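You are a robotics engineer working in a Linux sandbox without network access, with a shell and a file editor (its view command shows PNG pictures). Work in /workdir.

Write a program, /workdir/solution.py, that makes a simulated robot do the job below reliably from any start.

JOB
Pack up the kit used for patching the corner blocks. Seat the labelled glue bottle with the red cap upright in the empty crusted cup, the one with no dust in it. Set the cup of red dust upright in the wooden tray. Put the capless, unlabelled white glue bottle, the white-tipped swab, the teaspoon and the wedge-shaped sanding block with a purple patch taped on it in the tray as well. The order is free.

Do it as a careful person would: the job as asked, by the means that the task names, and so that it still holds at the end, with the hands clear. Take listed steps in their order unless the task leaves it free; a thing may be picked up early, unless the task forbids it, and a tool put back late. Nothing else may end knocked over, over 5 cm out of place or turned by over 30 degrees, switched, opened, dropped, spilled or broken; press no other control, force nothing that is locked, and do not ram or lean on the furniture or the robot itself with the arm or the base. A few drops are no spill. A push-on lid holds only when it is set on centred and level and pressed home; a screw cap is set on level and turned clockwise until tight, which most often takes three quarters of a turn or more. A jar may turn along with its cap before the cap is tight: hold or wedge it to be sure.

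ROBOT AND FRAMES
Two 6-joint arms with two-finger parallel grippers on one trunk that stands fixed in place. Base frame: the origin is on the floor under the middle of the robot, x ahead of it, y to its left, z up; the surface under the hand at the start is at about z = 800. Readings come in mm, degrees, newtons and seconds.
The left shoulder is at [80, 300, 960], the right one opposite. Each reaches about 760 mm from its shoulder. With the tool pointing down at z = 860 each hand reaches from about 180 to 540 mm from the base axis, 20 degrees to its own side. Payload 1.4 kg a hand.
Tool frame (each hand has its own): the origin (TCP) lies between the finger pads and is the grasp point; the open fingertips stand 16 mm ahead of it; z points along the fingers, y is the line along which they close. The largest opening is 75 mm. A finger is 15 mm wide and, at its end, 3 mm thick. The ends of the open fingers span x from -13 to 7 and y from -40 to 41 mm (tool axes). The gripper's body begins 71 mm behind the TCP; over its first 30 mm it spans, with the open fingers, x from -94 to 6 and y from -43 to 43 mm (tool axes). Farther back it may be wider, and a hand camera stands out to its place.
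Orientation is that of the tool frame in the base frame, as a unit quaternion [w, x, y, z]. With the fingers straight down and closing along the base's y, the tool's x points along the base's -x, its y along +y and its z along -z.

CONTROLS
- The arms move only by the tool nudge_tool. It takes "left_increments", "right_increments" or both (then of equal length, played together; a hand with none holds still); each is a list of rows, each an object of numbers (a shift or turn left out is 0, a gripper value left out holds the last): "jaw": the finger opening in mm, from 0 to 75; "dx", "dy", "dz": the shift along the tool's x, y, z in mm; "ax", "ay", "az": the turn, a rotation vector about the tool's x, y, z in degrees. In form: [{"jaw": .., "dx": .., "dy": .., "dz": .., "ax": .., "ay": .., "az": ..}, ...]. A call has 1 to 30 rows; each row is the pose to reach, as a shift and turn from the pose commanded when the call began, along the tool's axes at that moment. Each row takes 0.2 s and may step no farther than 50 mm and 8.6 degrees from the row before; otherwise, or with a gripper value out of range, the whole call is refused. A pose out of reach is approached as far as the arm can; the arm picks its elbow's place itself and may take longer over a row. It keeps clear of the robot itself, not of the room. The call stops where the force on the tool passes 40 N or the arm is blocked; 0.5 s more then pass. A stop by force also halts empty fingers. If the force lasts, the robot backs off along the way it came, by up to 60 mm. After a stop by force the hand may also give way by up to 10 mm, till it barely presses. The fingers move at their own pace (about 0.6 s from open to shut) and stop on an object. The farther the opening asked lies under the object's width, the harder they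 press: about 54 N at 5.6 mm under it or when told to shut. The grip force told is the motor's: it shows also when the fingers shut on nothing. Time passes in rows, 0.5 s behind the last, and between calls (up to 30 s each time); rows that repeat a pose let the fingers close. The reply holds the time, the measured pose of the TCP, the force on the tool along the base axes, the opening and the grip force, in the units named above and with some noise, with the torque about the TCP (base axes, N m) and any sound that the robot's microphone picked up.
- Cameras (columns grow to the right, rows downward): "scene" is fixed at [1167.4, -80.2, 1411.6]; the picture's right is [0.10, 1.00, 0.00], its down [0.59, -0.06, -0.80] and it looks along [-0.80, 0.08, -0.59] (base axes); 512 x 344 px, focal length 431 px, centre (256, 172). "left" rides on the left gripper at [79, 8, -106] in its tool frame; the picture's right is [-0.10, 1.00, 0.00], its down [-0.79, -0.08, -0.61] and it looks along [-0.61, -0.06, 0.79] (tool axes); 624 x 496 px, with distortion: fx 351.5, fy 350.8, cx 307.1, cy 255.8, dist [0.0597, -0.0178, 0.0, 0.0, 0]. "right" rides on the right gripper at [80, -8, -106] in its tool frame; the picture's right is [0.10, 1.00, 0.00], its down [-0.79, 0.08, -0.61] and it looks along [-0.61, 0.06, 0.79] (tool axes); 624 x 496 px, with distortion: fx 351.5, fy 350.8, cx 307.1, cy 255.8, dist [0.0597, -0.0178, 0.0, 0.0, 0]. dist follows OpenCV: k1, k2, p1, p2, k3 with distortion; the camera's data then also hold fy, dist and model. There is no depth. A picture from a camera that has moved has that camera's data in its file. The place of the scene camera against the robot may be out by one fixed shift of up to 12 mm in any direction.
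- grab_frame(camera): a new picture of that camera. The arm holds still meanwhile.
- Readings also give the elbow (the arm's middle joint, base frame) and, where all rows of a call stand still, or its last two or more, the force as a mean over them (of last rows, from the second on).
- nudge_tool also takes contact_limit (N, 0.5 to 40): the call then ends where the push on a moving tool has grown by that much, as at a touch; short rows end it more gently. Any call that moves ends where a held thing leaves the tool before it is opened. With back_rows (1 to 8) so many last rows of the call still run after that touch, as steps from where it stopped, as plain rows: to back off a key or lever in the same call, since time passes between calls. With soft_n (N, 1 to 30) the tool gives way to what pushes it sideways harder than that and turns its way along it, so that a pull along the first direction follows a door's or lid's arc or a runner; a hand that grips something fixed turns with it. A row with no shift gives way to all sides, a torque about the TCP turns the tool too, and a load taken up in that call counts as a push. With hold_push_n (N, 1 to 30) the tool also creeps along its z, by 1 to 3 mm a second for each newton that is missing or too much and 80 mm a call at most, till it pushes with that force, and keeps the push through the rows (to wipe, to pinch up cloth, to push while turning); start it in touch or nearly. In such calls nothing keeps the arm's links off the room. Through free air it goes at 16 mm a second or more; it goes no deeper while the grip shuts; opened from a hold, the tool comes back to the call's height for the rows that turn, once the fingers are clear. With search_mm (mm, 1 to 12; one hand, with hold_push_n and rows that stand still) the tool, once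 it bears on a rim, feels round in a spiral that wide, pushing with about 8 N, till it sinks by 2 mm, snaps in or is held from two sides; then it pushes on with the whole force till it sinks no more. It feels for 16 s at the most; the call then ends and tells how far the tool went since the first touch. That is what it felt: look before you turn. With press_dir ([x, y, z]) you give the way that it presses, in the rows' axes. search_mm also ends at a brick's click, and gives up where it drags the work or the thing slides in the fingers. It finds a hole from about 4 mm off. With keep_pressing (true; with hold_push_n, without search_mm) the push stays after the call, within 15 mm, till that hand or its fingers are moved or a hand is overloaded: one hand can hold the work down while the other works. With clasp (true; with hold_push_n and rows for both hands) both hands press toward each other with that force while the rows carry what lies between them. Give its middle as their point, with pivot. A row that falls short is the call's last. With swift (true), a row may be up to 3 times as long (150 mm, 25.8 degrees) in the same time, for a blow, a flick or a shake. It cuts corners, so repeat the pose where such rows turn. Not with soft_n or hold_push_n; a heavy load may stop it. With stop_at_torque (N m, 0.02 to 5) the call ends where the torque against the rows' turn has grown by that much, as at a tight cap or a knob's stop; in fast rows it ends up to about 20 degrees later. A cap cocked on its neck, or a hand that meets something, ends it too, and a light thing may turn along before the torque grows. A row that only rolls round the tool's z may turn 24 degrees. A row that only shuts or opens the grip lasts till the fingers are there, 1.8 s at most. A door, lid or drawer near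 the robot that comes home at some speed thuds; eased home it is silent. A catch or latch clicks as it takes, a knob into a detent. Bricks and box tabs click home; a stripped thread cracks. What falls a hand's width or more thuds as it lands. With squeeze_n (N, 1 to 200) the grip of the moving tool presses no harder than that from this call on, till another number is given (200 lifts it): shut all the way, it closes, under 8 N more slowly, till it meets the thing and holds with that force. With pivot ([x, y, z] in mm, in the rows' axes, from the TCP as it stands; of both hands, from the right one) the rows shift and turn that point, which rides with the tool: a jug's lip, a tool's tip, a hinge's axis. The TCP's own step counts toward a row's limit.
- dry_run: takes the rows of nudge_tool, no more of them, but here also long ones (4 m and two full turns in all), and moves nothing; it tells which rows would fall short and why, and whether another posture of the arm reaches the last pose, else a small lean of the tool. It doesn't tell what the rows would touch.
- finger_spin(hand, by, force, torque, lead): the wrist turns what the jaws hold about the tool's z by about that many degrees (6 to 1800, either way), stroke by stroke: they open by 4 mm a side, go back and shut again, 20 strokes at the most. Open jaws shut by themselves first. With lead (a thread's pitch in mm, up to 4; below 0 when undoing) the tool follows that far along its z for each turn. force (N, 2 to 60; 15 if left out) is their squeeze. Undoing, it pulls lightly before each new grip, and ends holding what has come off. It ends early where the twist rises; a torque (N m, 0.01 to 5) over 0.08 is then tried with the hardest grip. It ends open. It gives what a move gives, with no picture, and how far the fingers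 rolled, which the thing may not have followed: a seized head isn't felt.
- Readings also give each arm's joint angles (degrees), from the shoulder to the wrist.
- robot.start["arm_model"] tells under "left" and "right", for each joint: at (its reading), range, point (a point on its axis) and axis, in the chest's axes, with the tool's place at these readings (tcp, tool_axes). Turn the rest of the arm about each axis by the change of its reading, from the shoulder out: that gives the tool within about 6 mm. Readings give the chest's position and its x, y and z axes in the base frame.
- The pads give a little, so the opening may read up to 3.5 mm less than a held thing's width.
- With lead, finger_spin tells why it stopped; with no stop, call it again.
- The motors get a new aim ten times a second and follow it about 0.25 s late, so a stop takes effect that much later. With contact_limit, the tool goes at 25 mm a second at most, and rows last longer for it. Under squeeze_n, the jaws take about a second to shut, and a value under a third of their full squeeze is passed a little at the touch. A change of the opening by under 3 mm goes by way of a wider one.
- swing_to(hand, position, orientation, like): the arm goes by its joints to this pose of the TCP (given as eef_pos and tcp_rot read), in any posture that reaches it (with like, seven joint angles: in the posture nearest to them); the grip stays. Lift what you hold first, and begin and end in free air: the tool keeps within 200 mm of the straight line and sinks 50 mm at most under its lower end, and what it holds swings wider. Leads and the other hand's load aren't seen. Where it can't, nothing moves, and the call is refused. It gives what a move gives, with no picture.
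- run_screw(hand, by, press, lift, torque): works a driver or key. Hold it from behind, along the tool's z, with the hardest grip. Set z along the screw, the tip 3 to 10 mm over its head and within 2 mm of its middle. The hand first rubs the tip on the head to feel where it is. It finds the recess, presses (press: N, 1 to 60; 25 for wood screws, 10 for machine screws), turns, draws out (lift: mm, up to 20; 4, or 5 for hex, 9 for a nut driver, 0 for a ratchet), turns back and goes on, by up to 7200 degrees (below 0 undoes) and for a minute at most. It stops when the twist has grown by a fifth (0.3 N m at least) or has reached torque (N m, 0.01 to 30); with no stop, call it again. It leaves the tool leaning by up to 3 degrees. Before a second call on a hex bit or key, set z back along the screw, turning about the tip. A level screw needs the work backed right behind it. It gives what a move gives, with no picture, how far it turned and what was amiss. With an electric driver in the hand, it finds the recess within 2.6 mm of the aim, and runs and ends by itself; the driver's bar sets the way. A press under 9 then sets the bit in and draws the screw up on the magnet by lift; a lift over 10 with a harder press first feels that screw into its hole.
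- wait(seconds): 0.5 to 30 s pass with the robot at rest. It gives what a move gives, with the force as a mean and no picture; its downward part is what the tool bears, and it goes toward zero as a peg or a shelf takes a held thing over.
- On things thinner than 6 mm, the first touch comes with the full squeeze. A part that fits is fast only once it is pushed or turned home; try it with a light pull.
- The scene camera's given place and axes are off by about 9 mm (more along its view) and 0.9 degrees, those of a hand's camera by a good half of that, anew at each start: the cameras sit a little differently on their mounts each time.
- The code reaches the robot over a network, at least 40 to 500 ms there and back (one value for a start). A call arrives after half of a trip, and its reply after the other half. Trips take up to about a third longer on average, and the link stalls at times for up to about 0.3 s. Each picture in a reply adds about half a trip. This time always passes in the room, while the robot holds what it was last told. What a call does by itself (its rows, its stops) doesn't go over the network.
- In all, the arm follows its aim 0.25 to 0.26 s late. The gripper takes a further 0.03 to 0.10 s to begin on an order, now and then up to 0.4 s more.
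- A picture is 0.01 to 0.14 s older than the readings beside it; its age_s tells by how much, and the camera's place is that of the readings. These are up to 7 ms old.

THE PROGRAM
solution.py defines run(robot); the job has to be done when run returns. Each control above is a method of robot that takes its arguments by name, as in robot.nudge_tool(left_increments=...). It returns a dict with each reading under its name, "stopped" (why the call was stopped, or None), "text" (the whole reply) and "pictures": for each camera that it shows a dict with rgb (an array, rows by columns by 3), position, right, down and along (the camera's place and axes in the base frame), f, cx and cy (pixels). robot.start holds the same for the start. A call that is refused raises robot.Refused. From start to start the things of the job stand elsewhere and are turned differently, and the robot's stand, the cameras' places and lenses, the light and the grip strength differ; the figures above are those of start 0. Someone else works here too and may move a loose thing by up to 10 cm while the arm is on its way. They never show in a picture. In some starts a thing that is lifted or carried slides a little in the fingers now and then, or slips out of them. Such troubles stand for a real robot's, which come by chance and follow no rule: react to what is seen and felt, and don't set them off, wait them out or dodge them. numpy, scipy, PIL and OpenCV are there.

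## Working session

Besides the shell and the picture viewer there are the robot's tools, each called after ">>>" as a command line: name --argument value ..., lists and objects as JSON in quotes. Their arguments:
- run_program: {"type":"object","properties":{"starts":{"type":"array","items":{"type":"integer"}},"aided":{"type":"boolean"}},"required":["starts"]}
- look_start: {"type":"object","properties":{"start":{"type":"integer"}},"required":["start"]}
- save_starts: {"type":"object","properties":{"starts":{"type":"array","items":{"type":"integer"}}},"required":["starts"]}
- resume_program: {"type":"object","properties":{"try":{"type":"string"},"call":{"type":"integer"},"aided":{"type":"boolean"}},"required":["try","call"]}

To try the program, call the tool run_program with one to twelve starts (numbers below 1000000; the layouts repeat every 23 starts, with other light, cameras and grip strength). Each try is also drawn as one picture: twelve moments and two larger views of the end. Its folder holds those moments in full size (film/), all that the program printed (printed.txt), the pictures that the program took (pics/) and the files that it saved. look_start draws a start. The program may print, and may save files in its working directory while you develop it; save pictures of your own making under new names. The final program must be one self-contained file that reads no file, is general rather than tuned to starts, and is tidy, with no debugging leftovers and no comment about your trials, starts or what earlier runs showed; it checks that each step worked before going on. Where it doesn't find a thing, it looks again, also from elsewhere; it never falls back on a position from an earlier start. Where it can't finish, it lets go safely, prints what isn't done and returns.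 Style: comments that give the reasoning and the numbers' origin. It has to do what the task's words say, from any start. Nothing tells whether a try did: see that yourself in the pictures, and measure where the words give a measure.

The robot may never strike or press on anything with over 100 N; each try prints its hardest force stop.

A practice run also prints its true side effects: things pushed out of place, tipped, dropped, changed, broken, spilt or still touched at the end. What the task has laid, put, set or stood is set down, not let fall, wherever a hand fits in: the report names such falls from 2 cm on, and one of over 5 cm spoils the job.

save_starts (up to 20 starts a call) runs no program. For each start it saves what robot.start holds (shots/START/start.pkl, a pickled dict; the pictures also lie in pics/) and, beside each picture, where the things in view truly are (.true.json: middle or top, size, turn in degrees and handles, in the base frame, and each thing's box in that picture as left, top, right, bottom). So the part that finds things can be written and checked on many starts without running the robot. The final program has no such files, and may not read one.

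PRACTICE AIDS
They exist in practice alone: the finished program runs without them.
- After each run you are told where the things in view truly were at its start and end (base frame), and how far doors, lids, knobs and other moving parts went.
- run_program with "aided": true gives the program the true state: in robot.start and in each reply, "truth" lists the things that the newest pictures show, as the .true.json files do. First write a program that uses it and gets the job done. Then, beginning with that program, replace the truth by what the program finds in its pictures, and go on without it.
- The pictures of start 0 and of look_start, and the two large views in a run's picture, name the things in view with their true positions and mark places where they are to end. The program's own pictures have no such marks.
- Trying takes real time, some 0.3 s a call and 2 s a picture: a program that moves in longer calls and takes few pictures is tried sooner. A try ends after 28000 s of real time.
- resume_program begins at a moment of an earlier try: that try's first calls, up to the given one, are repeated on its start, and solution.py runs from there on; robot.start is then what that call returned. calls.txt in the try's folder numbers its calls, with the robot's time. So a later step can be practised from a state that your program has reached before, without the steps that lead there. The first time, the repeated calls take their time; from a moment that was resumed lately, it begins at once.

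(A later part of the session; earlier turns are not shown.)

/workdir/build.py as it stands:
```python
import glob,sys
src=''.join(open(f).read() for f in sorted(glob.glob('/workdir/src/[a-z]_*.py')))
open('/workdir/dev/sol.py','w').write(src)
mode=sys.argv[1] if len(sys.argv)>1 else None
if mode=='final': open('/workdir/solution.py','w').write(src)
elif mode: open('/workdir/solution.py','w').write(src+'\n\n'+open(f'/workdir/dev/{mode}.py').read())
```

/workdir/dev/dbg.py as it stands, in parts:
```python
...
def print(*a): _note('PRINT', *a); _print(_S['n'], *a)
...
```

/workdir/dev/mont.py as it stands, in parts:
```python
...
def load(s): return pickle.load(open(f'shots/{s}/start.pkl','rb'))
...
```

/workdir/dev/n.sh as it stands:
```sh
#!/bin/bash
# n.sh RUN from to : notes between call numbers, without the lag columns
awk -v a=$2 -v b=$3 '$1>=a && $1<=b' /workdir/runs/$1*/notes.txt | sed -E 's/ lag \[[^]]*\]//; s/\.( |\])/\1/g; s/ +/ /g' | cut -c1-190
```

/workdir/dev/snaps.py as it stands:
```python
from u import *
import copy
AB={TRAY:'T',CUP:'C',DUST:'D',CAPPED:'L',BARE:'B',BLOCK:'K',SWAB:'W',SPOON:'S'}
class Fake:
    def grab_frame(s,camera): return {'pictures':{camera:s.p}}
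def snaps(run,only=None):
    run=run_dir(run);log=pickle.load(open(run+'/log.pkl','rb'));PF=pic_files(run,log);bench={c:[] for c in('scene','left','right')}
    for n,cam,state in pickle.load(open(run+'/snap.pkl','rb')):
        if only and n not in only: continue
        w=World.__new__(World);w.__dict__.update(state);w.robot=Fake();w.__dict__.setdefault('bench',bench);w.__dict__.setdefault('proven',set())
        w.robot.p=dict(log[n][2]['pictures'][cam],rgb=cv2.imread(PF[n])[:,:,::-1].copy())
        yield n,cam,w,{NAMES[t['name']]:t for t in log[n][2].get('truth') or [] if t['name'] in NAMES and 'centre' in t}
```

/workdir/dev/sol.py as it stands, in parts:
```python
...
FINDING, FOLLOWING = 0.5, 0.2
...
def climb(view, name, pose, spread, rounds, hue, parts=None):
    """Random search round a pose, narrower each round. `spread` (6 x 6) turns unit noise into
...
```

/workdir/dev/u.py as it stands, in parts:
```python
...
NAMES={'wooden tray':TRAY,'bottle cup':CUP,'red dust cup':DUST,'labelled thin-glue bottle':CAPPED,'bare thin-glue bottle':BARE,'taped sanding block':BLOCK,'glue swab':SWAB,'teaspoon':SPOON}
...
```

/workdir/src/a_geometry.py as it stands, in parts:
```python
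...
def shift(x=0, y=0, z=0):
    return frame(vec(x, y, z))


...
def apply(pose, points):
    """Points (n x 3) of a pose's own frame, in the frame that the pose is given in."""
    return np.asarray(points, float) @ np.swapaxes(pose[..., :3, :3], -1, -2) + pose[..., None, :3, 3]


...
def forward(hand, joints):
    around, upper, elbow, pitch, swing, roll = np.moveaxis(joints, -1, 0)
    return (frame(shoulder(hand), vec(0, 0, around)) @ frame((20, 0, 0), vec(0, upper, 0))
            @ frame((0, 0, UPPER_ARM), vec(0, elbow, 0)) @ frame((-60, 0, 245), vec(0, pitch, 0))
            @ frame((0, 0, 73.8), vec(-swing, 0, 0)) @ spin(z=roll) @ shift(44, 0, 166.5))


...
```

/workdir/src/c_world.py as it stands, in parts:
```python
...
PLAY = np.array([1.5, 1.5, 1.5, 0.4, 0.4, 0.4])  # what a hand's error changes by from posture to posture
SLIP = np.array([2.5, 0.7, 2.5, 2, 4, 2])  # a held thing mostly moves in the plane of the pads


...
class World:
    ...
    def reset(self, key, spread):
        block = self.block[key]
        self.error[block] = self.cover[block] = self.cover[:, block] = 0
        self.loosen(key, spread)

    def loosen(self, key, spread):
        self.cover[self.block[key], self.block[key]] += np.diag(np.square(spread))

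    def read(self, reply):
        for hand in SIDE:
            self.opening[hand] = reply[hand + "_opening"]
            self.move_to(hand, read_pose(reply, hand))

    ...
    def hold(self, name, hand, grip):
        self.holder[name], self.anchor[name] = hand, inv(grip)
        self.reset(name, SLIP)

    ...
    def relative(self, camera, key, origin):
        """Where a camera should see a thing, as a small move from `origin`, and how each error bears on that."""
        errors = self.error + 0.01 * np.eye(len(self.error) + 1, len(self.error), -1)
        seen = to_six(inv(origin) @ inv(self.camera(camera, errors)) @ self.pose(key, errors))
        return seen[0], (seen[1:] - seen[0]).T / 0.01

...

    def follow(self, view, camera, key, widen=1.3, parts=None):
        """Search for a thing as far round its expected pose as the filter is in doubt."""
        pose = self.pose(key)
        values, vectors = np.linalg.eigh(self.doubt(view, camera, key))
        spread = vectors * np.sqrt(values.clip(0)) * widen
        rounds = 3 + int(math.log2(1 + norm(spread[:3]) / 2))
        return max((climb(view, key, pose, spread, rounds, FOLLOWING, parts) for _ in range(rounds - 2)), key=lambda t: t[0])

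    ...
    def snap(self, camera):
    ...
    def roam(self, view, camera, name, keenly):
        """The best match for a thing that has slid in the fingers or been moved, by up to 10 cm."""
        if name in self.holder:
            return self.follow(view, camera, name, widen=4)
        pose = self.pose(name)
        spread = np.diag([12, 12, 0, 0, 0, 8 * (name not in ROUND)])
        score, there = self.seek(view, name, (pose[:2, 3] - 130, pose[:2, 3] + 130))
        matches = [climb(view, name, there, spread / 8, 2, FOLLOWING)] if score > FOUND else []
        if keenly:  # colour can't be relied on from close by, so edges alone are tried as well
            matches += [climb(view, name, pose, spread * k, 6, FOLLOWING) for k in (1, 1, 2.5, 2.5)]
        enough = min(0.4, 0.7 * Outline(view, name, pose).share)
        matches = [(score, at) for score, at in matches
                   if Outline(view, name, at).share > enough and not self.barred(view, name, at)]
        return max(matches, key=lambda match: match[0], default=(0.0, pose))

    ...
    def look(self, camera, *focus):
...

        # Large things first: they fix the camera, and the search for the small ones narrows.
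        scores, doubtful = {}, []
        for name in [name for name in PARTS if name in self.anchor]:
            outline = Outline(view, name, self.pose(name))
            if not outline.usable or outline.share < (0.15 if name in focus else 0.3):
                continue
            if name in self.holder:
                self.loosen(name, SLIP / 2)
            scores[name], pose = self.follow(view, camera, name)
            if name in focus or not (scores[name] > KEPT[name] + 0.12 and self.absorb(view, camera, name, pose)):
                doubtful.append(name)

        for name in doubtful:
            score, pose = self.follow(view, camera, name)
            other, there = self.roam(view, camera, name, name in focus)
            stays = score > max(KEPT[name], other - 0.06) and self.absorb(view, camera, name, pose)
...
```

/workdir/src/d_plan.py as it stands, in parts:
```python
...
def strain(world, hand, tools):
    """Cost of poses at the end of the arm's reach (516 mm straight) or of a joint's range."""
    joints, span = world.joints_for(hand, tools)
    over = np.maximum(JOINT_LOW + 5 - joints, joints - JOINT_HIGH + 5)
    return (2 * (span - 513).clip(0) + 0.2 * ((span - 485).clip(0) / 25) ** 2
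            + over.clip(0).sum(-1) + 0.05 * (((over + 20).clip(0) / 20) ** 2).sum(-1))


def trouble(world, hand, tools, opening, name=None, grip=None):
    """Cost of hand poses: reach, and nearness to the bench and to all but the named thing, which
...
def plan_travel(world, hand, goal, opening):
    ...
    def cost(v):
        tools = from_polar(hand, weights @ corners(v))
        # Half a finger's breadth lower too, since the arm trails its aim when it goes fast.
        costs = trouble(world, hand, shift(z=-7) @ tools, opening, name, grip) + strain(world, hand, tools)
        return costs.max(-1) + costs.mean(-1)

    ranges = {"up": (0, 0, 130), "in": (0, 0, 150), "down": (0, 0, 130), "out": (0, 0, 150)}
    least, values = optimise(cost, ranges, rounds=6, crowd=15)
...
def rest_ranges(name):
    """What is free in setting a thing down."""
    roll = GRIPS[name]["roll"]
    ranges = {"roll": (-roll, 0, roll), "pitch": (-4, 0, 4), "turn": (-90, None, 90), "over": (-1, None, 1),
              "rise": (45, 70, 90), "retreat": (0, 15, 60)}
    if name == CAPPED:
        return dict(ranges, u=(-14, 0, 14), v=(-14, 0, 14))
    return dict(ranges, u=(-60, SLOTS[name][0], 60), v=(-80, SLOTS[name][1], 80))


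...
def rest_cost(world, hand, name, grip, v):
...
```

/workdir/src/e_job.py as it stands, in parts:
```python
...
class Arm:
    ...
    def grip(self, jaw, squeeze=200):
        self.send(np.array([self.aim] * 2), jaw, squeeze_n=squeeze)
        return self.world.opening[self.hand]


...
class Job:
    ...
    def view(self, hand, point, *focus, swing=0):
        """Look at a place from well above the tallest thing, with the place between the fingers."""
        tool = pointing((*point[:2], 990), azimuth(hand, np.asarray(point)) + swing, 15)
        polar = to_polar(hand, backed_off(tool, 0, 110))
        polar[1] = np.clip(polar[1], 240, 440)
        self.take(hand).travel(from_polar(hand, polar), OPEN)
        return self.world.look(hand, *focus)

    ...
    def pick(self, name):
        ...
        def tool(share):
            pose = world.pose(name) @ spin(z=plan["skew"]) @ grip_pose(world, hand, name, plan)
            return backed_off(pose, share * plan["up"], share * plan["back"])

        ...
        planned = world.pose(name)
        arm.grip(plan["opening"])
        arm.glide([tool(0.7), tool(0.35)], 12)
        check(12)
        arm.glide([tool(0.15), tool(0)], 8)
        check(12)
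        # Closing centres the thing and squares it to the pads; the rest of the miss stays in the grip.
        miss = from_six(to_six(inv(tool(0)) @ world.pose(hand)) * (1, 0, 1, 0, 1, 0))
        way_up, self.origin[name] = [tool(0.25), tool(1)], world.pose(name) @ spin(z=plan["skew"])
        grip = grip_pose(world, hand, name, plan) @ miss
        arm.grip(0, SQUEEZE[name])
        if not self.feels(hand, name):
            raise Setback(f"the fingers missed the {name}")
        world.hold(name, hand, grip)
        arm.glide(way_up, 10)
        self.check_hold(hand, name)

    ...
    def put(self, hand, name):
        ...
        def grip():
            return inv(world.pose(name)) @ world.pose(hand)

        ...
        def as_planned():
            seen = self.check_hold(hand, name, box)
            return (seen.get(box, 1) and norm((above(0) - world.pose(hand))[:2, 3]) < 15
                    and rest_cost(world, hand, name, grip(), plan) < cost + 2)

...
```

View /workdir/view/s1.png

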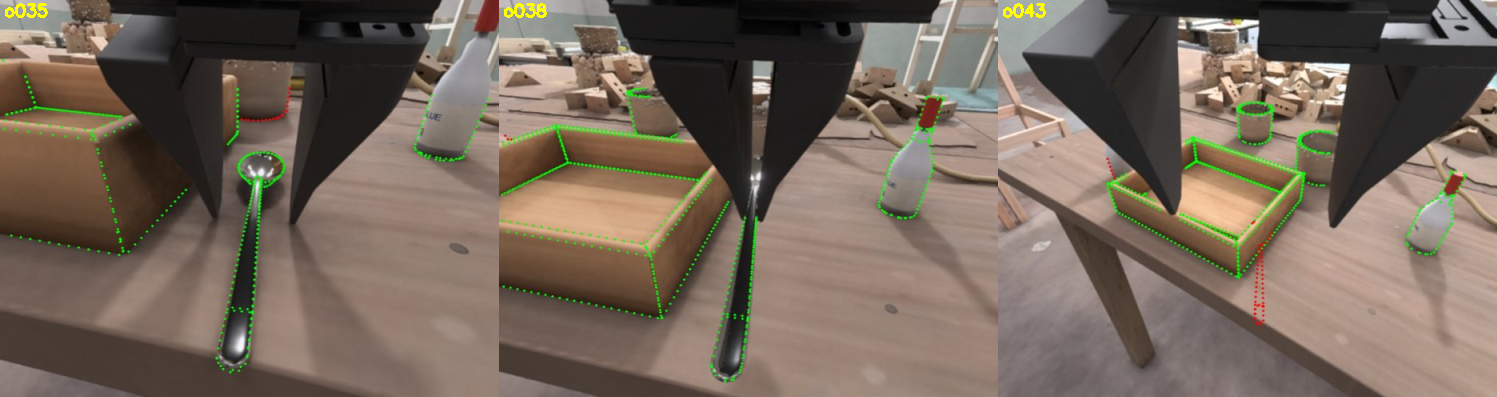

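View /workdir/view/s.png

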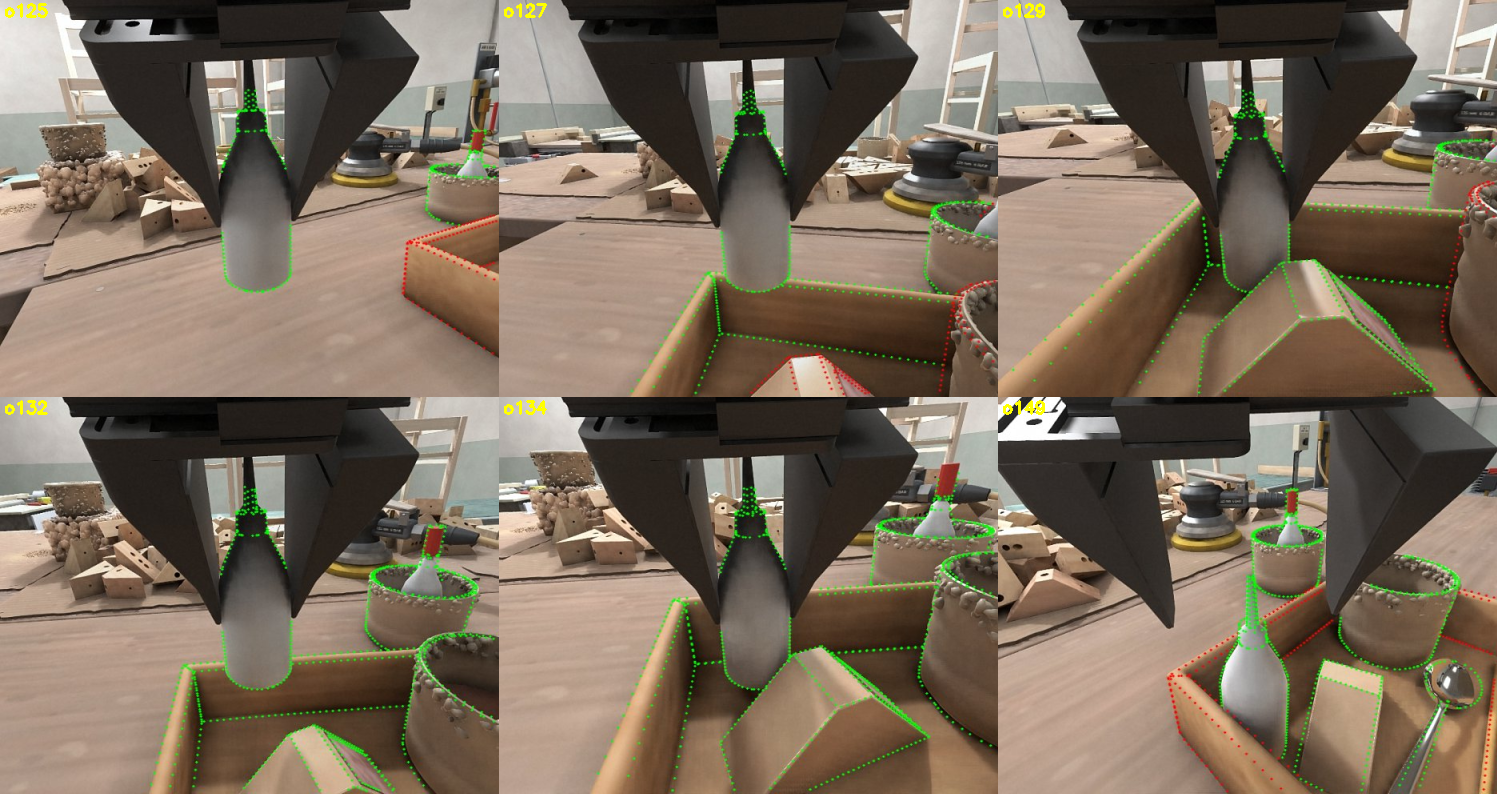

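```bash
cd /workdir && python3 - <<'E'
p='src/c_world.py';s=open(p).read()
s=s.replace('''SLIP = np.array([2.5, 0.7, 2.5, 2, 4, 2])  # a held thing mostly moves in the plane of the pads
''','''# A held thing moves mostly in the plane of the pads: a little as it is gripped, hardly at all
# from look to look, and by a good deal if it slides.
SEATING, CREEP, SLIDE = (1.5, 0.5, 1.5, 1.5, 1.5, 1.5), (0.8, 0.2, 0.8, 0.3, 0.3, 0.3), (7, 1, 7, 4, 12, 4)
''')
s=s.replace("self.reset(name, SLIP)","self.reset(name, SEATING)").replace("self.loosen(name, SLIP / 2)","self.loosen(name, CREEP)")
s=s.replace('''    def follow(self, view, camera, key, widen=1.3, parts=None):''','''    def follow(self, view, camera, key, parts=None):''').replace("np.sqrt(values.clip(0)) * widen","np.sqrt(values.clip(0)) * 1.3")
s=s.replace('''        if name in self.holder:
            return self.follow(view, camera, name, widen=4)
        pose = self.pose(name)
''','''        pose = self.pose(name)
        if name in self.holder:
            spread = self.relative(camera, name, inv(view.pose) @ pose)[1][:, self.block[name]] * SLIDE
            return max((climb(view, name, pose, spread * k, 6, FOLLOWING) for k in (0.5, 1, 1, 2)), key=lambda match: match[0])
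''')
open(p,'w').write(s)

p='src/d_plan.py';s=open(p).read()
s=s.replace('''        costs = trouble(world, hand, shift(z=-7) @ tools, opening, name, grip) + strain(world, hand, tools)
''','''        costs = trouble(world, hand, shift(z=-7) @ tools, opening, name, grip) + strain(world, hand, tools)
        if name:  # no nearer to the bench's edge than need be
            costs += ((min(world.pose(hand)[0, 3], goal[0, 3]) - tools[..., 0, 3]).clip(0) / 20) ** 2
''')
s=s.replace('"rise": (45, 70, 90)','"rise": (50, 62, 90)')
open(p,'w').write(s)

p='src/e_job.py';s=open(p).read()
s=s.replace("[tool(0.25), tool(1)], world.pose(name)","[tool(0.2), tool(0.45)], world.pose(name)")
s=s.replace("rest_cost(world, hand, name, grip(), plan) < cost + 2)","rest_cost(world, hand, name, grip(), plan) < cost + 3)")
open(p,'w').write(s)
E
python3 build.py dbg; cat > dev/held.py <<'E'
# true pose of each held thing in the hand's (read) frame, look by look
from snaps import *
for run in sys.argv[1:]:
  for run in sorted(glob.glob(f'runs/{run}*')):
    log=pickle.load(open(run+'/log.pkl','rb'));out={}
    for n,cam,st in pickle.load(open(run+'/snap.pkl','rb')):
        for name,h in st['holder'].items():
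            t=[t for t in log[n][2].get('truth') or [] if NAMES.get(t['name'])==name and 'centre' in t]
            if t and cam==h:
                T=forward(h,st['joints'][h]);out.setdefault(AB[name],[]).append('%d:(%.0f,%.0f,%.0f)t%d'%(n,*apply(inv(T),[t[0]['centre']])[0],t[0]['tilt']))
    print(run[5:])
    for k,v in out.items(): print('  ',k,' '.join(v))
E
python3 dev/held.py 009_start0 009_start5 009_start18
```

```text
009_start0
   W 17:(-10,0,18)t10 19:(-11,1,19)t11 21:(-10,1,18)t10
   S 38:(7,1,7)t1
   L 181:(32,-1,18)t1 183:(33,-1,18)t2 185:(32,1,18)t3
   D 204:(32,-34,22)t4 206:(26,-28,26)t6 208:(24,-29,26)t3
   K 225:(0,-1,6)t1 227:(5,-0,3)t4 229:(6,1,4)t3
   B 246:(-6,-0,-3)t1 248:(-7,2,-2)t9 250:(-6,0,-2)t12
009_start5
   W 23:(-16,-3,19)t22 25:(-16,-5,22)t31 27:(-15,-4,21)t30
   S 44:(-0,-1,8)t7 46:(-5,-4,14)t8 48:(-4,-4,13)t9 51:(-7,-4,13)t17 53:(-7,-2,13)t14
   L 70:(17,-3,25)t0 72:(16,-1,29)t1 74:(17,-2,27)t0
   D 93:(15,-36,14)t3 95:(18,-39,15)t0 97:(18,-40,15)t0
   K 114:(1,0,0)t1 116:(-2,-5,3)t1 118:(-2,-4,4)t2
   B 135:(-12,-2,-15)t1 137:(-9,-3,-12)t9 139:(-8,-4,-13)t10
009_start18
   W 17:(-5,-7,24)t2 19:(4,-0,18)t8 21:(3,0,18)t7
   S 39:(2,2,16)t5 42:(8,0,15)t1 44:(7,-0,15)t2
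   L 61:(36,-2,32)t1 63:(38,-4,32)t1 65:(36,-4,32)t1
   D 84:(34,35,22)t1 86:(34,35,23)t3 88:(33,35,24)t3
   K 105:(3,-1,5)t1 107:(6,-1,4)t0 109:(3,-2,4)t3
   B 126:(-1,-1,3)t1 128:(-2,3,6)t3 130:(-1,3,5)t3 133:(-0,0,5)t5 135:(-0,3,5)t4
```

>>> run_program --starts '[0,2,24,26,27,29,30,31]' --aided true

```text
start 0: the program ran to its end; ended at 396 s after 141 calls; force stops 0; side effects: none; picture: runs/010_start0/film.png
truly, at the start (base frame, mm): labelled thin-glue bottle middle [603.0, -251.0, 852.0], turned 167.0 degrees; taped sanding block middle [599.0, 236.0, 818.0], turned 110.0 degrees; wooden tray top [520.0, 20.0, 808.0], turned -92.0 degrees; red dust cup middle [752.0, 88.0, 832.0], turned -97.0 degrees; bare thin-glue bottle middle [502.0, 193.0, 852.0], turned -34.0 degrees; teaspoon middle [471.0, -130.0, 807.0], turned 7.0 degrees; glue swab middle [484.0, -178.0, 804.0], turned -1.0 degrees; nozzle cap middle [603.0, -251.0, 895.0], turned 167.0 degrees; wooden tray middle [520.0, 20.0, 825.0], turned -90.0 degrees; bottle cup middle [690.0, -80.0, 831.0], turned -90.0 degrees; corner block middle [838.0, 256.0, 819.0], turned -142.0 degrees
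truly, at the end (base frame, mm): labelled thin-glue bottle middle [687.0, -82.0, 856.0], turned -180.0 degrees; taped sanding block middle [543.0, 60.0, 826.0], turned 129.0 degrees; wooden tray top [520.0, 20.0, 808.0], turned -92.0 degrees; red dust cup middle [552.0, -25.0, 840.0], turned -74.0 degrees; bare thin-glue bottle middle [569.0, 81.0, 860.0], turned 36.0 degrees; teaspoon middle [497.0, 26.0, 815.0], turned 96.0 degrees; glue swab middle [473.0, 20.0, 812.0], turned 96.0 degrees
truly, parts that move: sander lever turns from 0 (shut) to 9 (open) degrees: -0 at the start, -0 to -0 on the way, -0 at the end; sander pad turns from 0 (shut) to 360 (open) degrees: 0 at the start, 0 to 0 on the way, 0 at the end
30 Setback: the teaspoon is not where it was seen.

start 2: the program ran to its end; ended at 361 s after 142 calls; force stops 0; side effects: none; picture: runs/010_start2/film.png
truly, at the start (base frame, mm): labelled thin-glue bottle middle [589.0, -285.0, 852.0], turned 139.0 degrees; bottle cup top [690.0, -82.0, 803.0], turned -90.0 degrees; taped sanding block middle [708.0, 164.0, 818.0], turned -165.0 degrees; wooden tray top [520.0, 20.0, 808.0], turned -92.0 degrees; red dust cup middle [697.0, 46.0, 832.0], turned -44.0 degrees; bare thin-glue bottle middle [585.0, 259.0, 852.0], turned -126.0 degrees; teaspoon middle [456.0, -331.0, 807.0], turned -180.0 degrees; glue swab middle [545.0, -191.0, 804.0], turned -21.0 degrees; nozzle cap middle [589.0, -285.0, 895.0], turned 139.0 degrees; wooden tray middle [520.0, 20.0, 825.0], turned -90.0 degrees; bottle cup middle [690.0, -80.0, 831.0], turned -90.0 degrees
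truly, at the end (base frame, mm): labelled thin-glue bottle middle [691.0, -81.0, 856.0], turned 146.0 degrees; bottle cup top [691.0, -82.0, 803.0], turned -90.0 degrees; taped sanding block middle [540.0, 56.0, 826.0], turned 105.0 degrees; wooden tray top [518.0, 20.0, 808.0], turned -92.0 degrees; red dust cup middle [550.0, -34.0, 840.0], turned -88.0 degrees; bare thin-glue bottle middle [499.0, 91.0, 827.0], turned 123.0 degrees; teaspoon middle [501.0, 35.0, 815.0], turned -86.0 degrees; glue swab middle [459.0, 15.0, 812.0], turned 100.0 degrees
truly, parts that move: sander lever turns from 0 (shut) to 9 (open) degrees: -0 at the start, -0 to -0 on the way, -0 at the end; sander pad turns from 0 (shut) to 360 (open) degrees: 0 at the start, 0 to 0 on the way, 0 at the end
129 Setback: the capless bottle or the tray has shifted.

start 24: the program ran to its end; ended at 852 s after 288 calls; force stops 0; side effects: none; picture: runs/010_start24/film.png
truly, at the start (base frame, mm): labelled thin-glue bottle middle [533.0, -230.0, 852.0], turned 160.0 degrees; taped sanding block middle [631.0, 136.0, 818.0], turned -57.0 degrees; wooden tray top [470.0, -30.0, 808.0], turned -92.0 degrees; red dust cup middle [657.0, -6.0, 832.0], turned 15.0 degrees; bare thin-glue bottle middle [384.0, 174.0, 852.0], turned -40.0 degrees; teaspoon middle [557.0, -358.0, 807.0], turned -93.0 degrees; glue swab middle [416.0, -194.0, 803.0], turned 156.0 degrees; nozzle cap middle [533.0, -230.0, 895.0], turned 160.0 degrees; wooden tray middle [470.0, -30.0, 825.0], turned -90.0 degrees; bottle cup middle [640.0, -130.0, 831.0], turned -90.0 degrees; corner block middle [788.0, 206.0, 819.0], turned -142.0 degrees; corner block middle [785.0, 87.0, 822.0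], turned 75.0 degrees; sander lever middle [827.0, -176.0, 909.0], turned to -0.0 degrees (shut 0.0, open 9.0)
truly, at the end (base frame, mm): labelled thin-glue bottle middle [546.0, -177.0, 835.0], turned 161.0 degrees; taped sanding block middle [701.0, 141.0, 820.0], turned -41.0 degrees; wooden tray top [470.0, -30.0, 808.0], turned -92.0 degrees; red dust cup middle [504.0, -82.0, 840.0], turned 23.0 degrees; bare thin-glue bottle middle [515.0, 27.0, 860.0], turned -9.0 degrees; teaspoon middle [447.0, -20.0, 815.0], turned 96.0 degrees; glue swab middle [418.0, -29.0, 812.0], turned -86.0 degrees
truly, parts that move: sander lever turns from 0 (shut) to 9 (open) degrees: -0 at the start, -0 to -0 on the way, -0 at the end; sander pad turns from 0 (shut) to 360 (open) degrees: 0 at the start, 0 to 0 on the way, 0 at the end
94 Setback: the labelled bottle was not found.
134 Setback: the labelled bottle was not found.
174 Setback: the labelled bottle was not found.
214 Setback: the labelled bottle was not found.
239 Setback: the sanding block is not where it was seen.
256 Setback: the sanding block or the tray has shifted.
257 Setback: there is no safe place for the sanding block.
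258 Setback: there is no safe place for the sanding block.
288 Not done: the labelled bottle is not in the empty cup.
288 Not done: the sanding block is not in the tray.

start 26: the program ran to its end; ended at 344 s after 138 calls; force stops 0; side effects: none; picture: runs/010_start26/film.png
truly, at the start (base frame, mm): labelled thin-glue bottle middle [626.0, -174.0, 852.0], turned 149.0 degrees; taped sanding block middle [551.0, 256.0, 818.0], turned -82.0 degrees; wooden tray top [470.0, 20.0, 808.0], turned -92.0 degrees; red dust cup middle [639.0, 121.0, 832.0], turned -87.0 degrees; bare thin-glue bottle middle [428.0, 317.0, 852.0], turned 179.0 degrees; teaspoon middle [534.0, -348.0, 807.0], turned -150.0 degrees; glue swab middle [426.0, -186.0, 803.0], turned 176.0 degrees; nozzle cap middle [626.0, -174.0, 895.0], turned 149.0 degrees; wooden tray middle [470.0, 20.0, 825.0], turned -90.0 degrees; bottle cup middle [640.0, -80.0, 831.0], turned -90.0 degrees; corner block middle [788.0, 256.0, 819.0], turned -142.0 degrees; corner block middle [785.0, 137.0, 822.0], turned 75.0 degrees; corner block middle [817.0, 177.0, 826.0], turned 127.0 degrees
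truly, at the end (base frame, mm): labelled thin-glue bottle middle [637.0, -82.0, 856.0], turned 155.0 degrees; taped sanding block middle [489.0, 57.0, 826.0], turned -66.0 degrees; wooden tray top [470.0, 20.0, 808.0], turned -92.0 degrees; red dust cup middle [505.0, -32.0, 840.0], turned -76.0 degrees; bare thin-glue bottle middle [516.0, 79.0, 860.0], turned -167.0 degrees; teaspoon middle [445.0, 30.0, 815.0], turned -88.0 degrees; glue swab middle [418.0, 19.0, 812.0], turned -85.0 degrees
truly, parts that move: sander lever turns from 0 (shut) to 9 (open) degrees: -0 at the start, -0 to -0 on the way, -0 at the end; sander pad turns from 0 (shut) to 360 (open) degrees: 0 at the start, 0 to 0 on the way, 0 at the end

start 27: the program ran to its end; ended at 348 s after 136 calls; force stops 0; side effects: none; picture: runs/010_start27/film.png
truly, at the start (base frame, mm): labelled thin-glue bottle middle [554.0, -262.0, 852.0], turned 31.0 degrees; taped sanding block middle [530.0, 212.0, 818.0], turned 129.0 degrees; wooden tray top [470.0, -30.0, 808.0], turned -92.0 degrees; red dust cup middle [686.0, 22.0, 832.0], turned -170.0 degrees; bare thin-glue bottle middle [440.0, 275.0, 852.0], turned -15.0 degrees; teaspoon middle [547.0, -387.0, 807.0], turned 73.0 degrees; glue swab middle [425.0, -231.0, 803.0], turned -10.0 degrees; nozzle cap middle [554.0, -262.0, 895.0], turned 31.0 degrees; wooden tray middle [470.0, -30.0, 825.0], turned -90.0 degrees; bottle cup middle [640.0, -130.0, 831.0], turned -90.0 degrees; sander lever middle [827.0, -176.0, 909.0], turned to -0.0 degrees (shut 0.0, open 9.0); corner block middle [785.0, 87.0, 822.0], turned 75.0 degrees
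truly, at the end (base frame, mm): labelled thin-glue bottle middle [634.0, -134.0, 856.0], turned 44.0 degrees; bottle cup top [640.0, -132.0, 803.0], turned -90.0 degrees; taped sanding block middle [488.0, 8.0, 826.0], turned 116.0 degrees; wooden tray top [470.0, -30.0, 808.0], turned -92.0 degrees; red dust cup middle [502.0, -84.0, 840.0], turned -124.0 degrees; bare thin-glue bottle middle [515.0, 24.0, 860.0], turned 6.0 degrees; teaspoon middle [443.0, -19.0, 815.0], turned 96.0 degrees; glue swab middle [418.0, -34.0, 812.0], turned 96.0 degrees
truly, parts that move: sander lever turns from 0 (shut) to 9 (open) degrees: -0 at the start, -0 to -0 on the way, -0 at the end; sander pad turns from 0 (shut) to 360 (open) degrees: 0 at the start, 0 to 0 on the way, 0 at the end

start 29: the program ran to its end; ended at 431 s after 157 calls; force stops 0; side effects: none; picture: runs/010_start29/film.png
truly, at the start (base frame, mm): labelled thin-glue bottle middle [629.0, -224.0, 852.0], turned 110.0 degrees; taped sanding block middle [468.0, 225.0, 818.0], turned 52.0 degrees; wooden tray top [470.0, -30.0, 808.0], turned -92.0 degrees; red dust cup middle [676.0, 134.0, 832.0], turned 9.0 degrees; bare thin-glue bottle middle [538.0, 153.0, 852.0], turned -5.0 degrees; teaspoon middle [404.0, -400.0, 807.0], turned -145.0 degrees; glue swab middle [428.0, -177.0, 804.0], turned -7.0 degrees; nozzle cap middle [629.0, -224.0, 895.0], turned 110.0 degrees; wooden tray middle [470.0, -30.0, 825.0], turned -90.0 degrees; bottle cup middle [640.0, -130.0, 831.0], turned -90.0 degrees; corner block middle [788.0, 206.0, 819.0], turned -142.0 degrees; corner block middle [812.0, 239.0, 819.0], turned 171.0 degrees; corner block middle [785.0, 87.0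, 822.0], turned 75.0 degrees
truly, at the end (base frame, mm): labelled thin-glue bottle middle [637.0, -131.0, 856.0], turned 117.0 degrees; taped sanding block middle [488.0, 5.0, 826.0], turned -65.0 degrees; wooden tray top [470.0, -30.0, 808.0], turned -92.0 degrees; red dust cup middle [510.0, -83.0, 840.0], turned 46.0 degrees; bare thin-glue bottle middle [512.0, 29.0, 860.0], turned 23.0 degrees; teaspoon middle [447.0, -16.0, 815.0], turned -87.0 degrees; glue swab middle [420.0, -32.0, 812.0], turned 95.0 degrees
truly, parts that move: sander lever turns from 0 (shut) to 9 (open) degrees: -0 at the start, -0 to -0 on the way, -0 at the end; sander pad turns from 0 (shut) to 360 (open) degrees: 0 at the start, 0 to 0 on the way, 0 at the end
104 Setback: the left arm was stopped: stopped in row 7 (left hand): the held thing left the tool; the commanded pose is now the measured one.
144 Setback: the capless bottle or the tray has shifted.

start 30: the program ran to its end; ended at 374 s after 136 calls; force stops 0; side effects: none; picture: runs/010_start30/film.png
truly, at the start (base frame, mm): labelled thin-glue bottle middle [601.0, -294.0, 852.0], turned 51.0 degrees; taped sanding block middle [613.0, 147.0, 818.0], turned 171.0 degrees; wooden tray top [470.0, 20.0, 808.0], turned -92.0 degrees; red dust cup middle [649.0, 47.0, 832.0], turned 36.0 degrees; bare thin-glue bottle middle [537.0, 240.0, 852.0], turned 156.0 degrees; teaspoon middle [399.0, -296.0, 807.0], turned -101.0 degrees; glue swab middle [517.0, -233.0, 804.0], turned -76.0 degrees; nozzle cap middle [601.0, -294.0, 895.0], turned 51.0 degrees; wooden tray middle [470.0, 20.0, 825.0], turned -90.0 degrees; bottle cup middle [640.0, -80.0, 831.0], turned -90.0 degrees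; corner block middle [788.0, 256.0, 819.0], turned -142.0 degrees; corner block middle [812.0, 289.0, 819.0], turned 171.0 degrees; corner block middle [785.0, 137.0, 822.0], turned 75.0 degrees; corner block middle [817.0, 177.0, 826.0], turned 127.0 degrees
truly, at the end (base frame, mm): labelled thin-glue bottle middle [637.0, -81.0, 856.0], turned 68.0 degrees; taped sanding block middle [490.0, 59.0, 826.0], turned 110.0 degrees; wooden tray top [470.0, 20.0, 808.0], turned -92.0 degrees; red dust cup middle [505.0, -33.0, 840.0], turned 16.0 degrees; bare thin-glue bottle middle [518.0, 84.0, 860.0], turned -166.0 degrees; glue swab middle [423.0, 18.0, 812.0], turned 95.0 degrees
truly, parts that move: sander lever turns from 0 (shut) to 9 (open) degrees: -0 at the start, -0 to -0 on the way, -0 at the end; sander pad turns from 0 (shut) to 360 (open) degrees: 0 at the start, 0 to 0 on the way, 0 at the end

start 31: the program ran to its end; ended at 397 s after 141 calls; force stops 0; side effects: none; picture: runs/010_start31/film.png
truly, at the start (base frame, mm): labelled thin-glue bottle middle [589.0, -163.0, 852.0], turned -146.0 degrees; bottle cup top [640.0, -82.0, 803.0], turned -90.0 degrees; taped sanding block middle [645.0, 271.0, 818.0], turned 101.0 degrees; wooden tray top [470.0, 20.0, 808.0], turned -92.0 degrees; red dust cup middle [674.0, 132.0, 832.0], turned -164.0 degrees; bare thin-glue bottle middle [440.0, 265.0, 852.0], turned -114.0 degrees; teaspoon middle [477.0, -373.0, 807.0], turned 19.0 degrees; glue swab middle [466.0, -207.0, 804.0], turned 161.0 degrees; nozzle cap middle [589.0, -163.0, 895.0], turned -146.0 degrees; wooden tray middle [470.0, 20.0, 825.0], turned -90.0 degrees; bottle cup middle [640.0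, -80.0, 831.0], turned -90.0 degrees; corner block middle [788.0, 256.0, 819.0], turned -142.0 degrees; corner block middle [812.0, 289.0, 819.0], turned 171.0 degrees; corner block middle [785.0, 137.0, 822.0], turned 75.0 degrees; corner block middle [817.0, 177.0, 826.0], turned 127.0 degrees
truly, at the end (base frame, mm): labelled thin-glue bottle middle [637.0, -83.0, 856.0], turned -138.0 degrees; bottle cup top [640.0, -82.0, 803.0], turned -90.0 degrees; taped sanding block middle [493.0, 57.0, 826.0], turned 106.0 degrees; wooden tray top [470.0, 20.0, 808.0], turned -92.0 degrees; red dust cup middle [504.0, -33.0, 840.0], turned -155.0 degrees; bare thin-glue bottle middle [520.0, 82.0, 860.0], turned -78.0 degrees; teaspoon middle [449.0, 21.0, 815.0], turned 92.0 degrees; glue swab middle [424.0, 20.0, 812.0], turned -84.0 degrees
truly, parts that move: sander lever turns from 0 (shut) to 9 (open) degrees: -0 at the start, -0 to -0 on the way, -0 at the end; sander pad turns from 0 (shut) to 360 (open) degrees: 0 at the start, 0 to 0 on the way, 0 at the end
43 Setback: the teaspoon or the tray has shifted.
```

```bash
cd /workdir; dev/n.sh 010_start2 119 142 | grep -v "grip\|glide"; echo; dev/n.sh 010_start24 47 60| grep -v "grip"; echo;  dev/n.sh 010_start24 232 266| grep -v "grip\|glide"; echo; dev/n.sh 010_start29 100 108| grep -v "grip\|glide"
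```

```text
120 look l corr 1.5 0.1 B0.44/12
122 look l corr 1.6 0.0 B0.44/12
125 look l corr 0.1 0.0 B*0.41/13(dz-2 tilt 1 vs 1)
125 REST l capless bottle 0.9 roll=0 pitch=-0 turn=34 over=1 rise=67 retreat=21 u=54 v=63
127 look l corr 2.4 0.4 T0.69/9 C0.58/13 D0.64/9 L0.59/14 B*0.35/12(dz-3 tilt 1 vs 2) K0.79/9
129 RELOCATE capless bottle
129 look l corr 0.4 0.4 T0.62/9 C0.58/13 B*0.45/24(dz9 tilt 21 vs 2) K0.67/10
129 PRINT Setback: the capless bottle or the tray has shifted.
130 REST l capless bottle 7.8 roll=-0 pitch=-1 turn=43 over=0 rise=61 retreat=26 u=-45 v=35
132 RELOCATE capless bottle
132 look l corr 2.6 0.7 T0.72/9 C0.62/13 D0.53/9 B*0.54/15(dz1 tilt 6 vs 21) K0.53/9 W0.69/7 S0.64/7
134 look l corr 0.7 0.2 T0.69/9 D0.60/9 B*0.44/14(dz0 tilt 1 vs 15) W0.68/7 S0.63/7
136 stand capless bottle [477 45 808]
139 stand capless bottle [473 71 808]
139 RELOCATE capless bottle
139 look l corr 0.7 0.4 T0.72/9 D0.47/9 B0.36/48 K0.58/10 W0.00/10 S0.72/7
142 look s corr 3.9 0.2 T0.73 C0.68 D0.82/10 L0.58/14 B0.00/48 K0.66/10 W0.50/10 S0.55/7
142 cpu 133 clock 360.6
119 look r corr 0.8 0.2 T0.77/7 C0.65/10 D0.60/11 K0.68/11 S0.73/7
121 look r corr 0.9 0.2 T0.77/7 C0.63/10 D0.60/11 K0.70/10 W0.77/6 S0.61/7
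124 look l corr 0.8 0.3 T0.76/7 C0.60 B0.68/9 K0.58/11 S0.47/7
126 look l corr 1.2 0.5 C0.72 D0.64/11 K0.68/11
128 look l corr 1.8 0.4 T0.75/8 C0.63/10 D0.57/11 K0.66/11 W0.73/7 S0.65/7
131 look r corr 0.1 0.2 C0.65/10
134 look l corr 0.3 0.1 K0.59/11
134 PRINT Setback: the labelled bottle was not found.
137 look r corr 0.6 0.2 T0.72/8 C0.64/11 K0.68/11 W0.62/7 S0.62/7
139 look r corr 0.7 0.2 T0.77/8 C0.62/11 D0.63/11 K0.70/11 S0.71/7
141 look r corr 0.0 0.2 T0.78/8 C0.64/11 D0.61/11 K0.68/11 W0.77/7 S0.61/7
121 look l corr 1.9 0.1 B0.53/12
123 look l corr 1.3 0.0 B0.52/12
126 look l corr 0.0 0.0 B*0.45/10(dz-0 tilt 1 vs 1)
126 REST l capless bottle 0.5 roll=0 pitch=-0 turn=47 over=-0 rise=63 retreat=16 u=52 v=61
128 look l corr 1.6 0.5 T0.69/10 C0.58/14 D0.58/11 B*0.41/11(dz-3 tilt 1 vs 1) K0.75/10
130 look l corr 0.5 0.3 T0.71/10 C0.61/14 D0.57/11 B*0.34/11(dz-4 tilt 1 vs 1) K0.53/10
132 stand capless bottle [515 92 808]
135 look l corr 1.1 0.2 C0.58/14 D0.59/11 B0.50/12 K0.64/11
138 look s corr 6.5 0.3 T0.70 C0.66 D0.67/11 L0.40/14 B0.59/12 K0.54/10 W0.00/9 S0.55/11
138 cpu 127 clock 343.4
119 look l corr 1.8 0.1 B0.47/6
121 look l corr 1.6 0.1 B0.48/6
124 look l corr 0.1 0.0 B*0.48/4(dz-1 tilt 1 vs 1)
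124 REST l capless bottle 0.5 roll=0 pitch=-0 turn=45 over=1 rise=63 retreat=20 u=52 v=60
126 look l corr 1.8 0.5 T0.70/5 C0.60/7 D0.63/6 B*0.36/6(dz-3 tilt 1 vs 1) K0.77/7
128 RELOCATE capless bottle
128 look l corr 1.1 0.2 T0.68/5 C0.59/7 D0.62/7 B*0.47/14(dz6 tilt 17 vs 1) K0.56/6
130 stand capless bottle [521 33 808]
133 look l corr 1.8 0.2 C0.60/7 D0.65/6 L0.59/6 B0.55/7 K0.70/6
136 look s corr 1.2 0.1 T0.71 C0.63 D0.72/6 L0.63/6 B0.75/6 K0.54/5 W0.55/6 S0.54/4
136 cpu 127 clock 347.5
121 look l corr 3.2 0.7 T0.64/12 C0.66/15 D0.62/13 K*0.50/11(dz0 tilt 0 vs 1) W0.78/13 S0.67/13
123 look l corr 1.5 0.2 T0.64/12 K*0.50/12(dz1 tilt 0 vs 1) W0.80/13 S0.62/13
125 stand sanding block [499 14 808]
128 stand sanding block [500 12 808]
128 RELOCATE sanding block
128 look l corr 1.2 0.4 T0.64/12 C0.65/15 D0.66/13 K0.75/12 W0.76/13 S0.61/13
130 look l corr 1.5 0.3 T0.74/12 C0.76/15 D0.61/13 B0.59/10 K0.76/12 W0.71/13 S0.67/13
130 PICK l capless bottle 0.8 along=0 height=44 tilt=35 opening=61 roll=-0 pitch=-0 turn=41 over=-1 rise=70 retreat=24 u=51 v=62 skew=0 heading=3 flip=-1 up=72 back=16
132 look l corr 2.1 0.2 C0.63/15 L0.62/15 B0.51/10
135 look l corr 1.3 0.1 C0.56/15 L0.54/14 B0.40/10
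137 look l corr 0.7 0.3 C0.60/15 B0.41/10
140 look l corr 0.3 0.1 C0.57/15 L0.58/14 B*0.38/10(dz-2 tilt 0 vs 1)
140 REST l capless bottle 0.7 roll=-1 pitch=-1 turn=50 over=-0 rise=64 retreat=18 u=52 v=62
142 look l corr 1.7 0.4 T0.68/12 C0.59/15 D0.63/13 B*0.37/13(dz-3 tilt 2 vs 1) K0.46/12

 47 glide r [444 -33 890] err [-0.3 -0.7 -1.6] Fz -3.0 op 16.2
 49 look r corr 1.4 0.2 T0.71/3 W0.81/2 S0.72/2
 50 glide r [ 420 -245 990] err [-0.2 -1.6 0.4] Fz 3.2 op 75.0
 51 look r corr 0.9 0.3 T0.75/3 C0.61/5 L0.00/56 K0.70/6 W0.62/2 S0.63/2
 52 glide r [ 443 -297 990] err [-0.8 0.6 -1.8] Fz -2.1 op 75.0
 53 look r corr 0.7 0.3 T0.79/3 C0.63/5 D0.54/6 L0.00/56 W0.76/2 S0.69/2
 54 glide r [ 426 -188 990] err [-0.5 -0.6 -1.4] Fz -3.3 op 75.0
 55 look r corr 1.4 0.4 T0.78/3 C0.61/5 D0.56/6 L0.00/56
 56 glide r [ 174 -545 1030] err [-0.6 0.9 0.5] Fz 3.1 op 75.0
 57 look s corr 1.8 0.0 T0.71 C0.71 D0.75/6 B0.74/3 K0.73/6 W0.59/2 S0.70/2
 58 glide r [ 371 -263 990] err [-0.8 0.4 -2.4] Fz 1.1 op 75.0
 59 look r corr 1.3 0.3 T0.73/3 C0.62/5 K0.70/6 W0.61/2 S0.61/2
 60 glide r [ 494 -225 990] err [-0.3 -0.2 -0.6] Fz -3.8 op 75.0

232 stand dust cup [496 -75 808]
235 look l corr 1.9 0.6 T0.70/10 C0.54/13 D0.53/14 K0.62/14
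237 look l corr 1.9 0.6 T0.72/10 C0.62/13 D0.69/12 K0.66/14 S0.57/9
237 PICK l sanding block 0.5 along=-0 height=23 tilt=33 opening=59 roll=-0 pitch=-1 turn=13 over=0 rise=64 retreat=18 u=22 v=37 skew=4 heading=-3 flip=-1 up=69 back=31
239 stand sanding block [679 158 800]
239 RELOCATE sanding block
239 look l corr 1.8 0.5 T0.74/10 D0.68/11 K0.63/17
239 PRINT Setback: the sanding block is not where it was seen.
242 look l corr 1.2 0.1 T0.78/10 C0.62/13 K0.65/14
242 PICK l sanding block 1.0 along=-1 height=23 tilt=46 opening=61 roll=-0 pitch=1 turn=13 over=1 rise=66 retreat=25 u=21 v=34 skew=8 heading=-3 flip=-1 up=68 back=40
244 look l corr 3.6 1.0 C0.59 K0.65/14
247 look l corr 0.9 0.2 C0.66 K0.56/14
249 look l corr 0.8 0.0 C0.69 K0.44/13
252 look l corr 0.2 0.3 C0.65 K*0.48/15(dz2 tilt 1 vs 2)
252 REST l sanding block 0.4 roll=-2 pitch=2 turn=14 over=1 rise=60 retreat=14 u=22 v=35
254 look l corr 2.2 0.8 T0.63/9 C0.58/12 K*0.56/7(dz-1 tilt 3 vs 4) W0.67/8 S0.48/9
256 RELOCATE sanding block
256 look l corr 0.6 0.2 T0.67/9 C0.72/12 K*0.44/17(dz-2 tilt 24 vs 4)
256 PRINT Setback: the sanding block or the tray has shifted.
257 REST l sanding block 38.2 roll=-6 pitch=4 turn=-11 over=1 rise=77 retreat=11 u=15 v=36
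257 PRINT Setback: there is no safe place for the sanding block.
258 REST l sanding block 38.3 roll=-6 pitch=4 turn=-11 over=1 rise=74 retreat=16 u=15 v=36
258 PRINT Setback: there is no safe place for the sanding block.
262 stand sanding block [680 157 800]
266 look l corr 1.1 0.2 T0.78/10 C0.62 B0.68/12 K0.66/18
266 PICK l capless bottle 0.1 along=0 height=42 tilt=38 opening=61 roll=0 pitch=-0 turn=32 over=-1 rise=64 retreat=18 u=49 v=54 skew=0 heading=2 flip=-0 up=69 back=27

100 look l corr 1.0 0.1 B0.53/9 K0.48/8
103 RELOCATE sanding block
103 look l corr 0.8 0.2 B0.50/9 K*0.53/7(dz4 tilt 1 vs 1)
103 REST l sanding block 0.0 roll=2 pitch=-0 turn=9 over=1 rise=61 retreat=14 u=12 v=39
104 !! stopped in row 7 (left hand): the held thing left the tool; the commanded pose is now the measured one stopped in row 7 (left hand): the held thing left the tool; the commanded pose i
104 PRINT Setback: the left arm was stopped: stopped in row 7 (left hand): the held thing left the tool; the commanded pose is now the measured one.
104 stand sanding block [465 204 800]
108 look l corr 2.3 0.3 T0.75/12 D0.46/13 B0.59/9 K0.69/7 W0.72/13 S0.65/13
108 PICK l sanding block 0.3 along=-1 height=21 tilt=25 opening=64 roll=-1 pitch=2 turn=20 over=0 rise=50 retreat=19 u=19 v=40 skew=3 heading=6 flip=-0 up=66 back=24
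```

```bash
cd /workdir && python3 dev/held.py 010_start2 | cut -c1-260 | grep -v "^   [WD]"; for s in 0 29 31; do grep -B4 PRINT runs/010_start$s/notes.txt | grep -v "glide\|grip" | cut -c1-170; done
```

```text
010_start2
   S 39:(4,1,14)t12 41:(8,-4,15)t21 43:(9,-3,14)t20
   L 60:(40,-1,26)t1 62:(50,-5,32)t0 64:(50,-2,32)t4
   K 104:(-1,3,2)t1 106:(-1,-2,1)t3 108:(-3,-3,1)t3
   B 125:(-8,2,-7)t1 127:(-7,1,-7)t2 129:(-5,-1,-8)t2 132:(-7,1,-4)t21 134:(-5,1,-3)t15
010_start24
   S 39:(-0,-0,8)t15 42:(-0,-1,11)t11 44:(0,0,11)t10
   K 252:(7,0,10)t2 254:(9,5,4)t4 256:(8,5,3)t4
   B 276:(-8,6,-4)t1 278:(-14,8,-1)t2 280:(-14,9,-2)t2
010_start26
   S 40:(-5,0,12)t1 42:(-7,-1,13)t3 44:(-7,-0,13)t4
   L 61:(26,-0,26)t1 63:(26,-2,26)t0 65:(27,-1,26)t0
   K 105:(0,-1,3)t0 107:(8,4,2)t0 109:(8,4,1)t1
   B 126:(-7,1,-4)t1 128:(-12,6,-2)t1 130:(-11,5,-3)t1
010_start27
   S 38:(-2,-1,10)t5 40:(-2,0,13)t4 42:(-3,2,13)t4
   L 59:(22,0,25)t1 61:(22,1,26)t0 63:(23,-0,26)t1
   K 103:(-2,-1,7)t0 105:(1,5,6)t1 107:(2,5,5)t1
   B 124:(-8,0,-7)t1 126:(-11,4,-6)t1 128:(-11,3,-6)t1
010_start29
   S 38:(-3,-5,7)t11 40:(-14,1,12)t13 42:(-15,1,12)t13
   L 59:(23,2,18)t2 61:(23,2,18)t0 63:(24,2,18)t0
   K 103:(11,3,30)t1 118:(-1,3,3)t2 121:(1,3,3)t1 123:(1,3,3)t1
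   B 140:(-6,3,-9)t1 142:(-7,3,-7)t1 144:(-8,4,-7)t1 147:(-7,2,-8)t18 149:(-8,2,-8)t17
 30   stand teaspoon [ 520. -180.  800.]
 30   RELOCATE teaspoon
 30 look r corr 1.9 0.1 T0.68/7 C0.58/6 L0.56/2 S0.62/5
 30 PRINT Setback: the teaspoon is not where it was seen.
103   RELOCATE sanding block
103 look l corr 0.8 0.2 B0.50/9 K*0.53/7(dz4 tilt 1 vs 1)
103 REST l sanding block 0.0 roll=2 pitch=-0 turn=9 over=1 rise=61 retreat=14 u=12 v=39
104    !! stopped in row 7 (left hand): the held thing left the tool; the commanded pose is now the measured one stopped in row 7 (left hand): the held thing left the too
104 PRINT Setback: the left arm was stopped: stopped in row 7 (left hand): the held thing left the tool; the commanded pose is now the measured one.
--
142 look l corr 1.7 0.4 T0.68/12 C0.59/15 D0.63/13 B*0.37/13(dz-3 tilt 2 vs 1) K0.46/12
144   RELOCATE capless bottle
144 look l corr 1.3 0.2 T0.72/12 C0.61/15 D0.58/13 B*0.43/6(dz5 tilt 20 vs 1) K0.41/12
144 PRINT Setback: the capless bottle or the tray has shifted.
 41 look r corr 1.7 0.3 T0.70/4 K0.70/6 W0.78/4 S*0.66/3(dz2 tilt 2 vs 2)
 43   RELOCATE teaspoon
 43 look r corr 1.0 0.2 T0.61/4 K0.59/6 W0.81/4 S*0.76/18(dz-11 tilt 18 vs 2)
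 43 PRINT Setback: the teaspoon or the tray has shifted.
```

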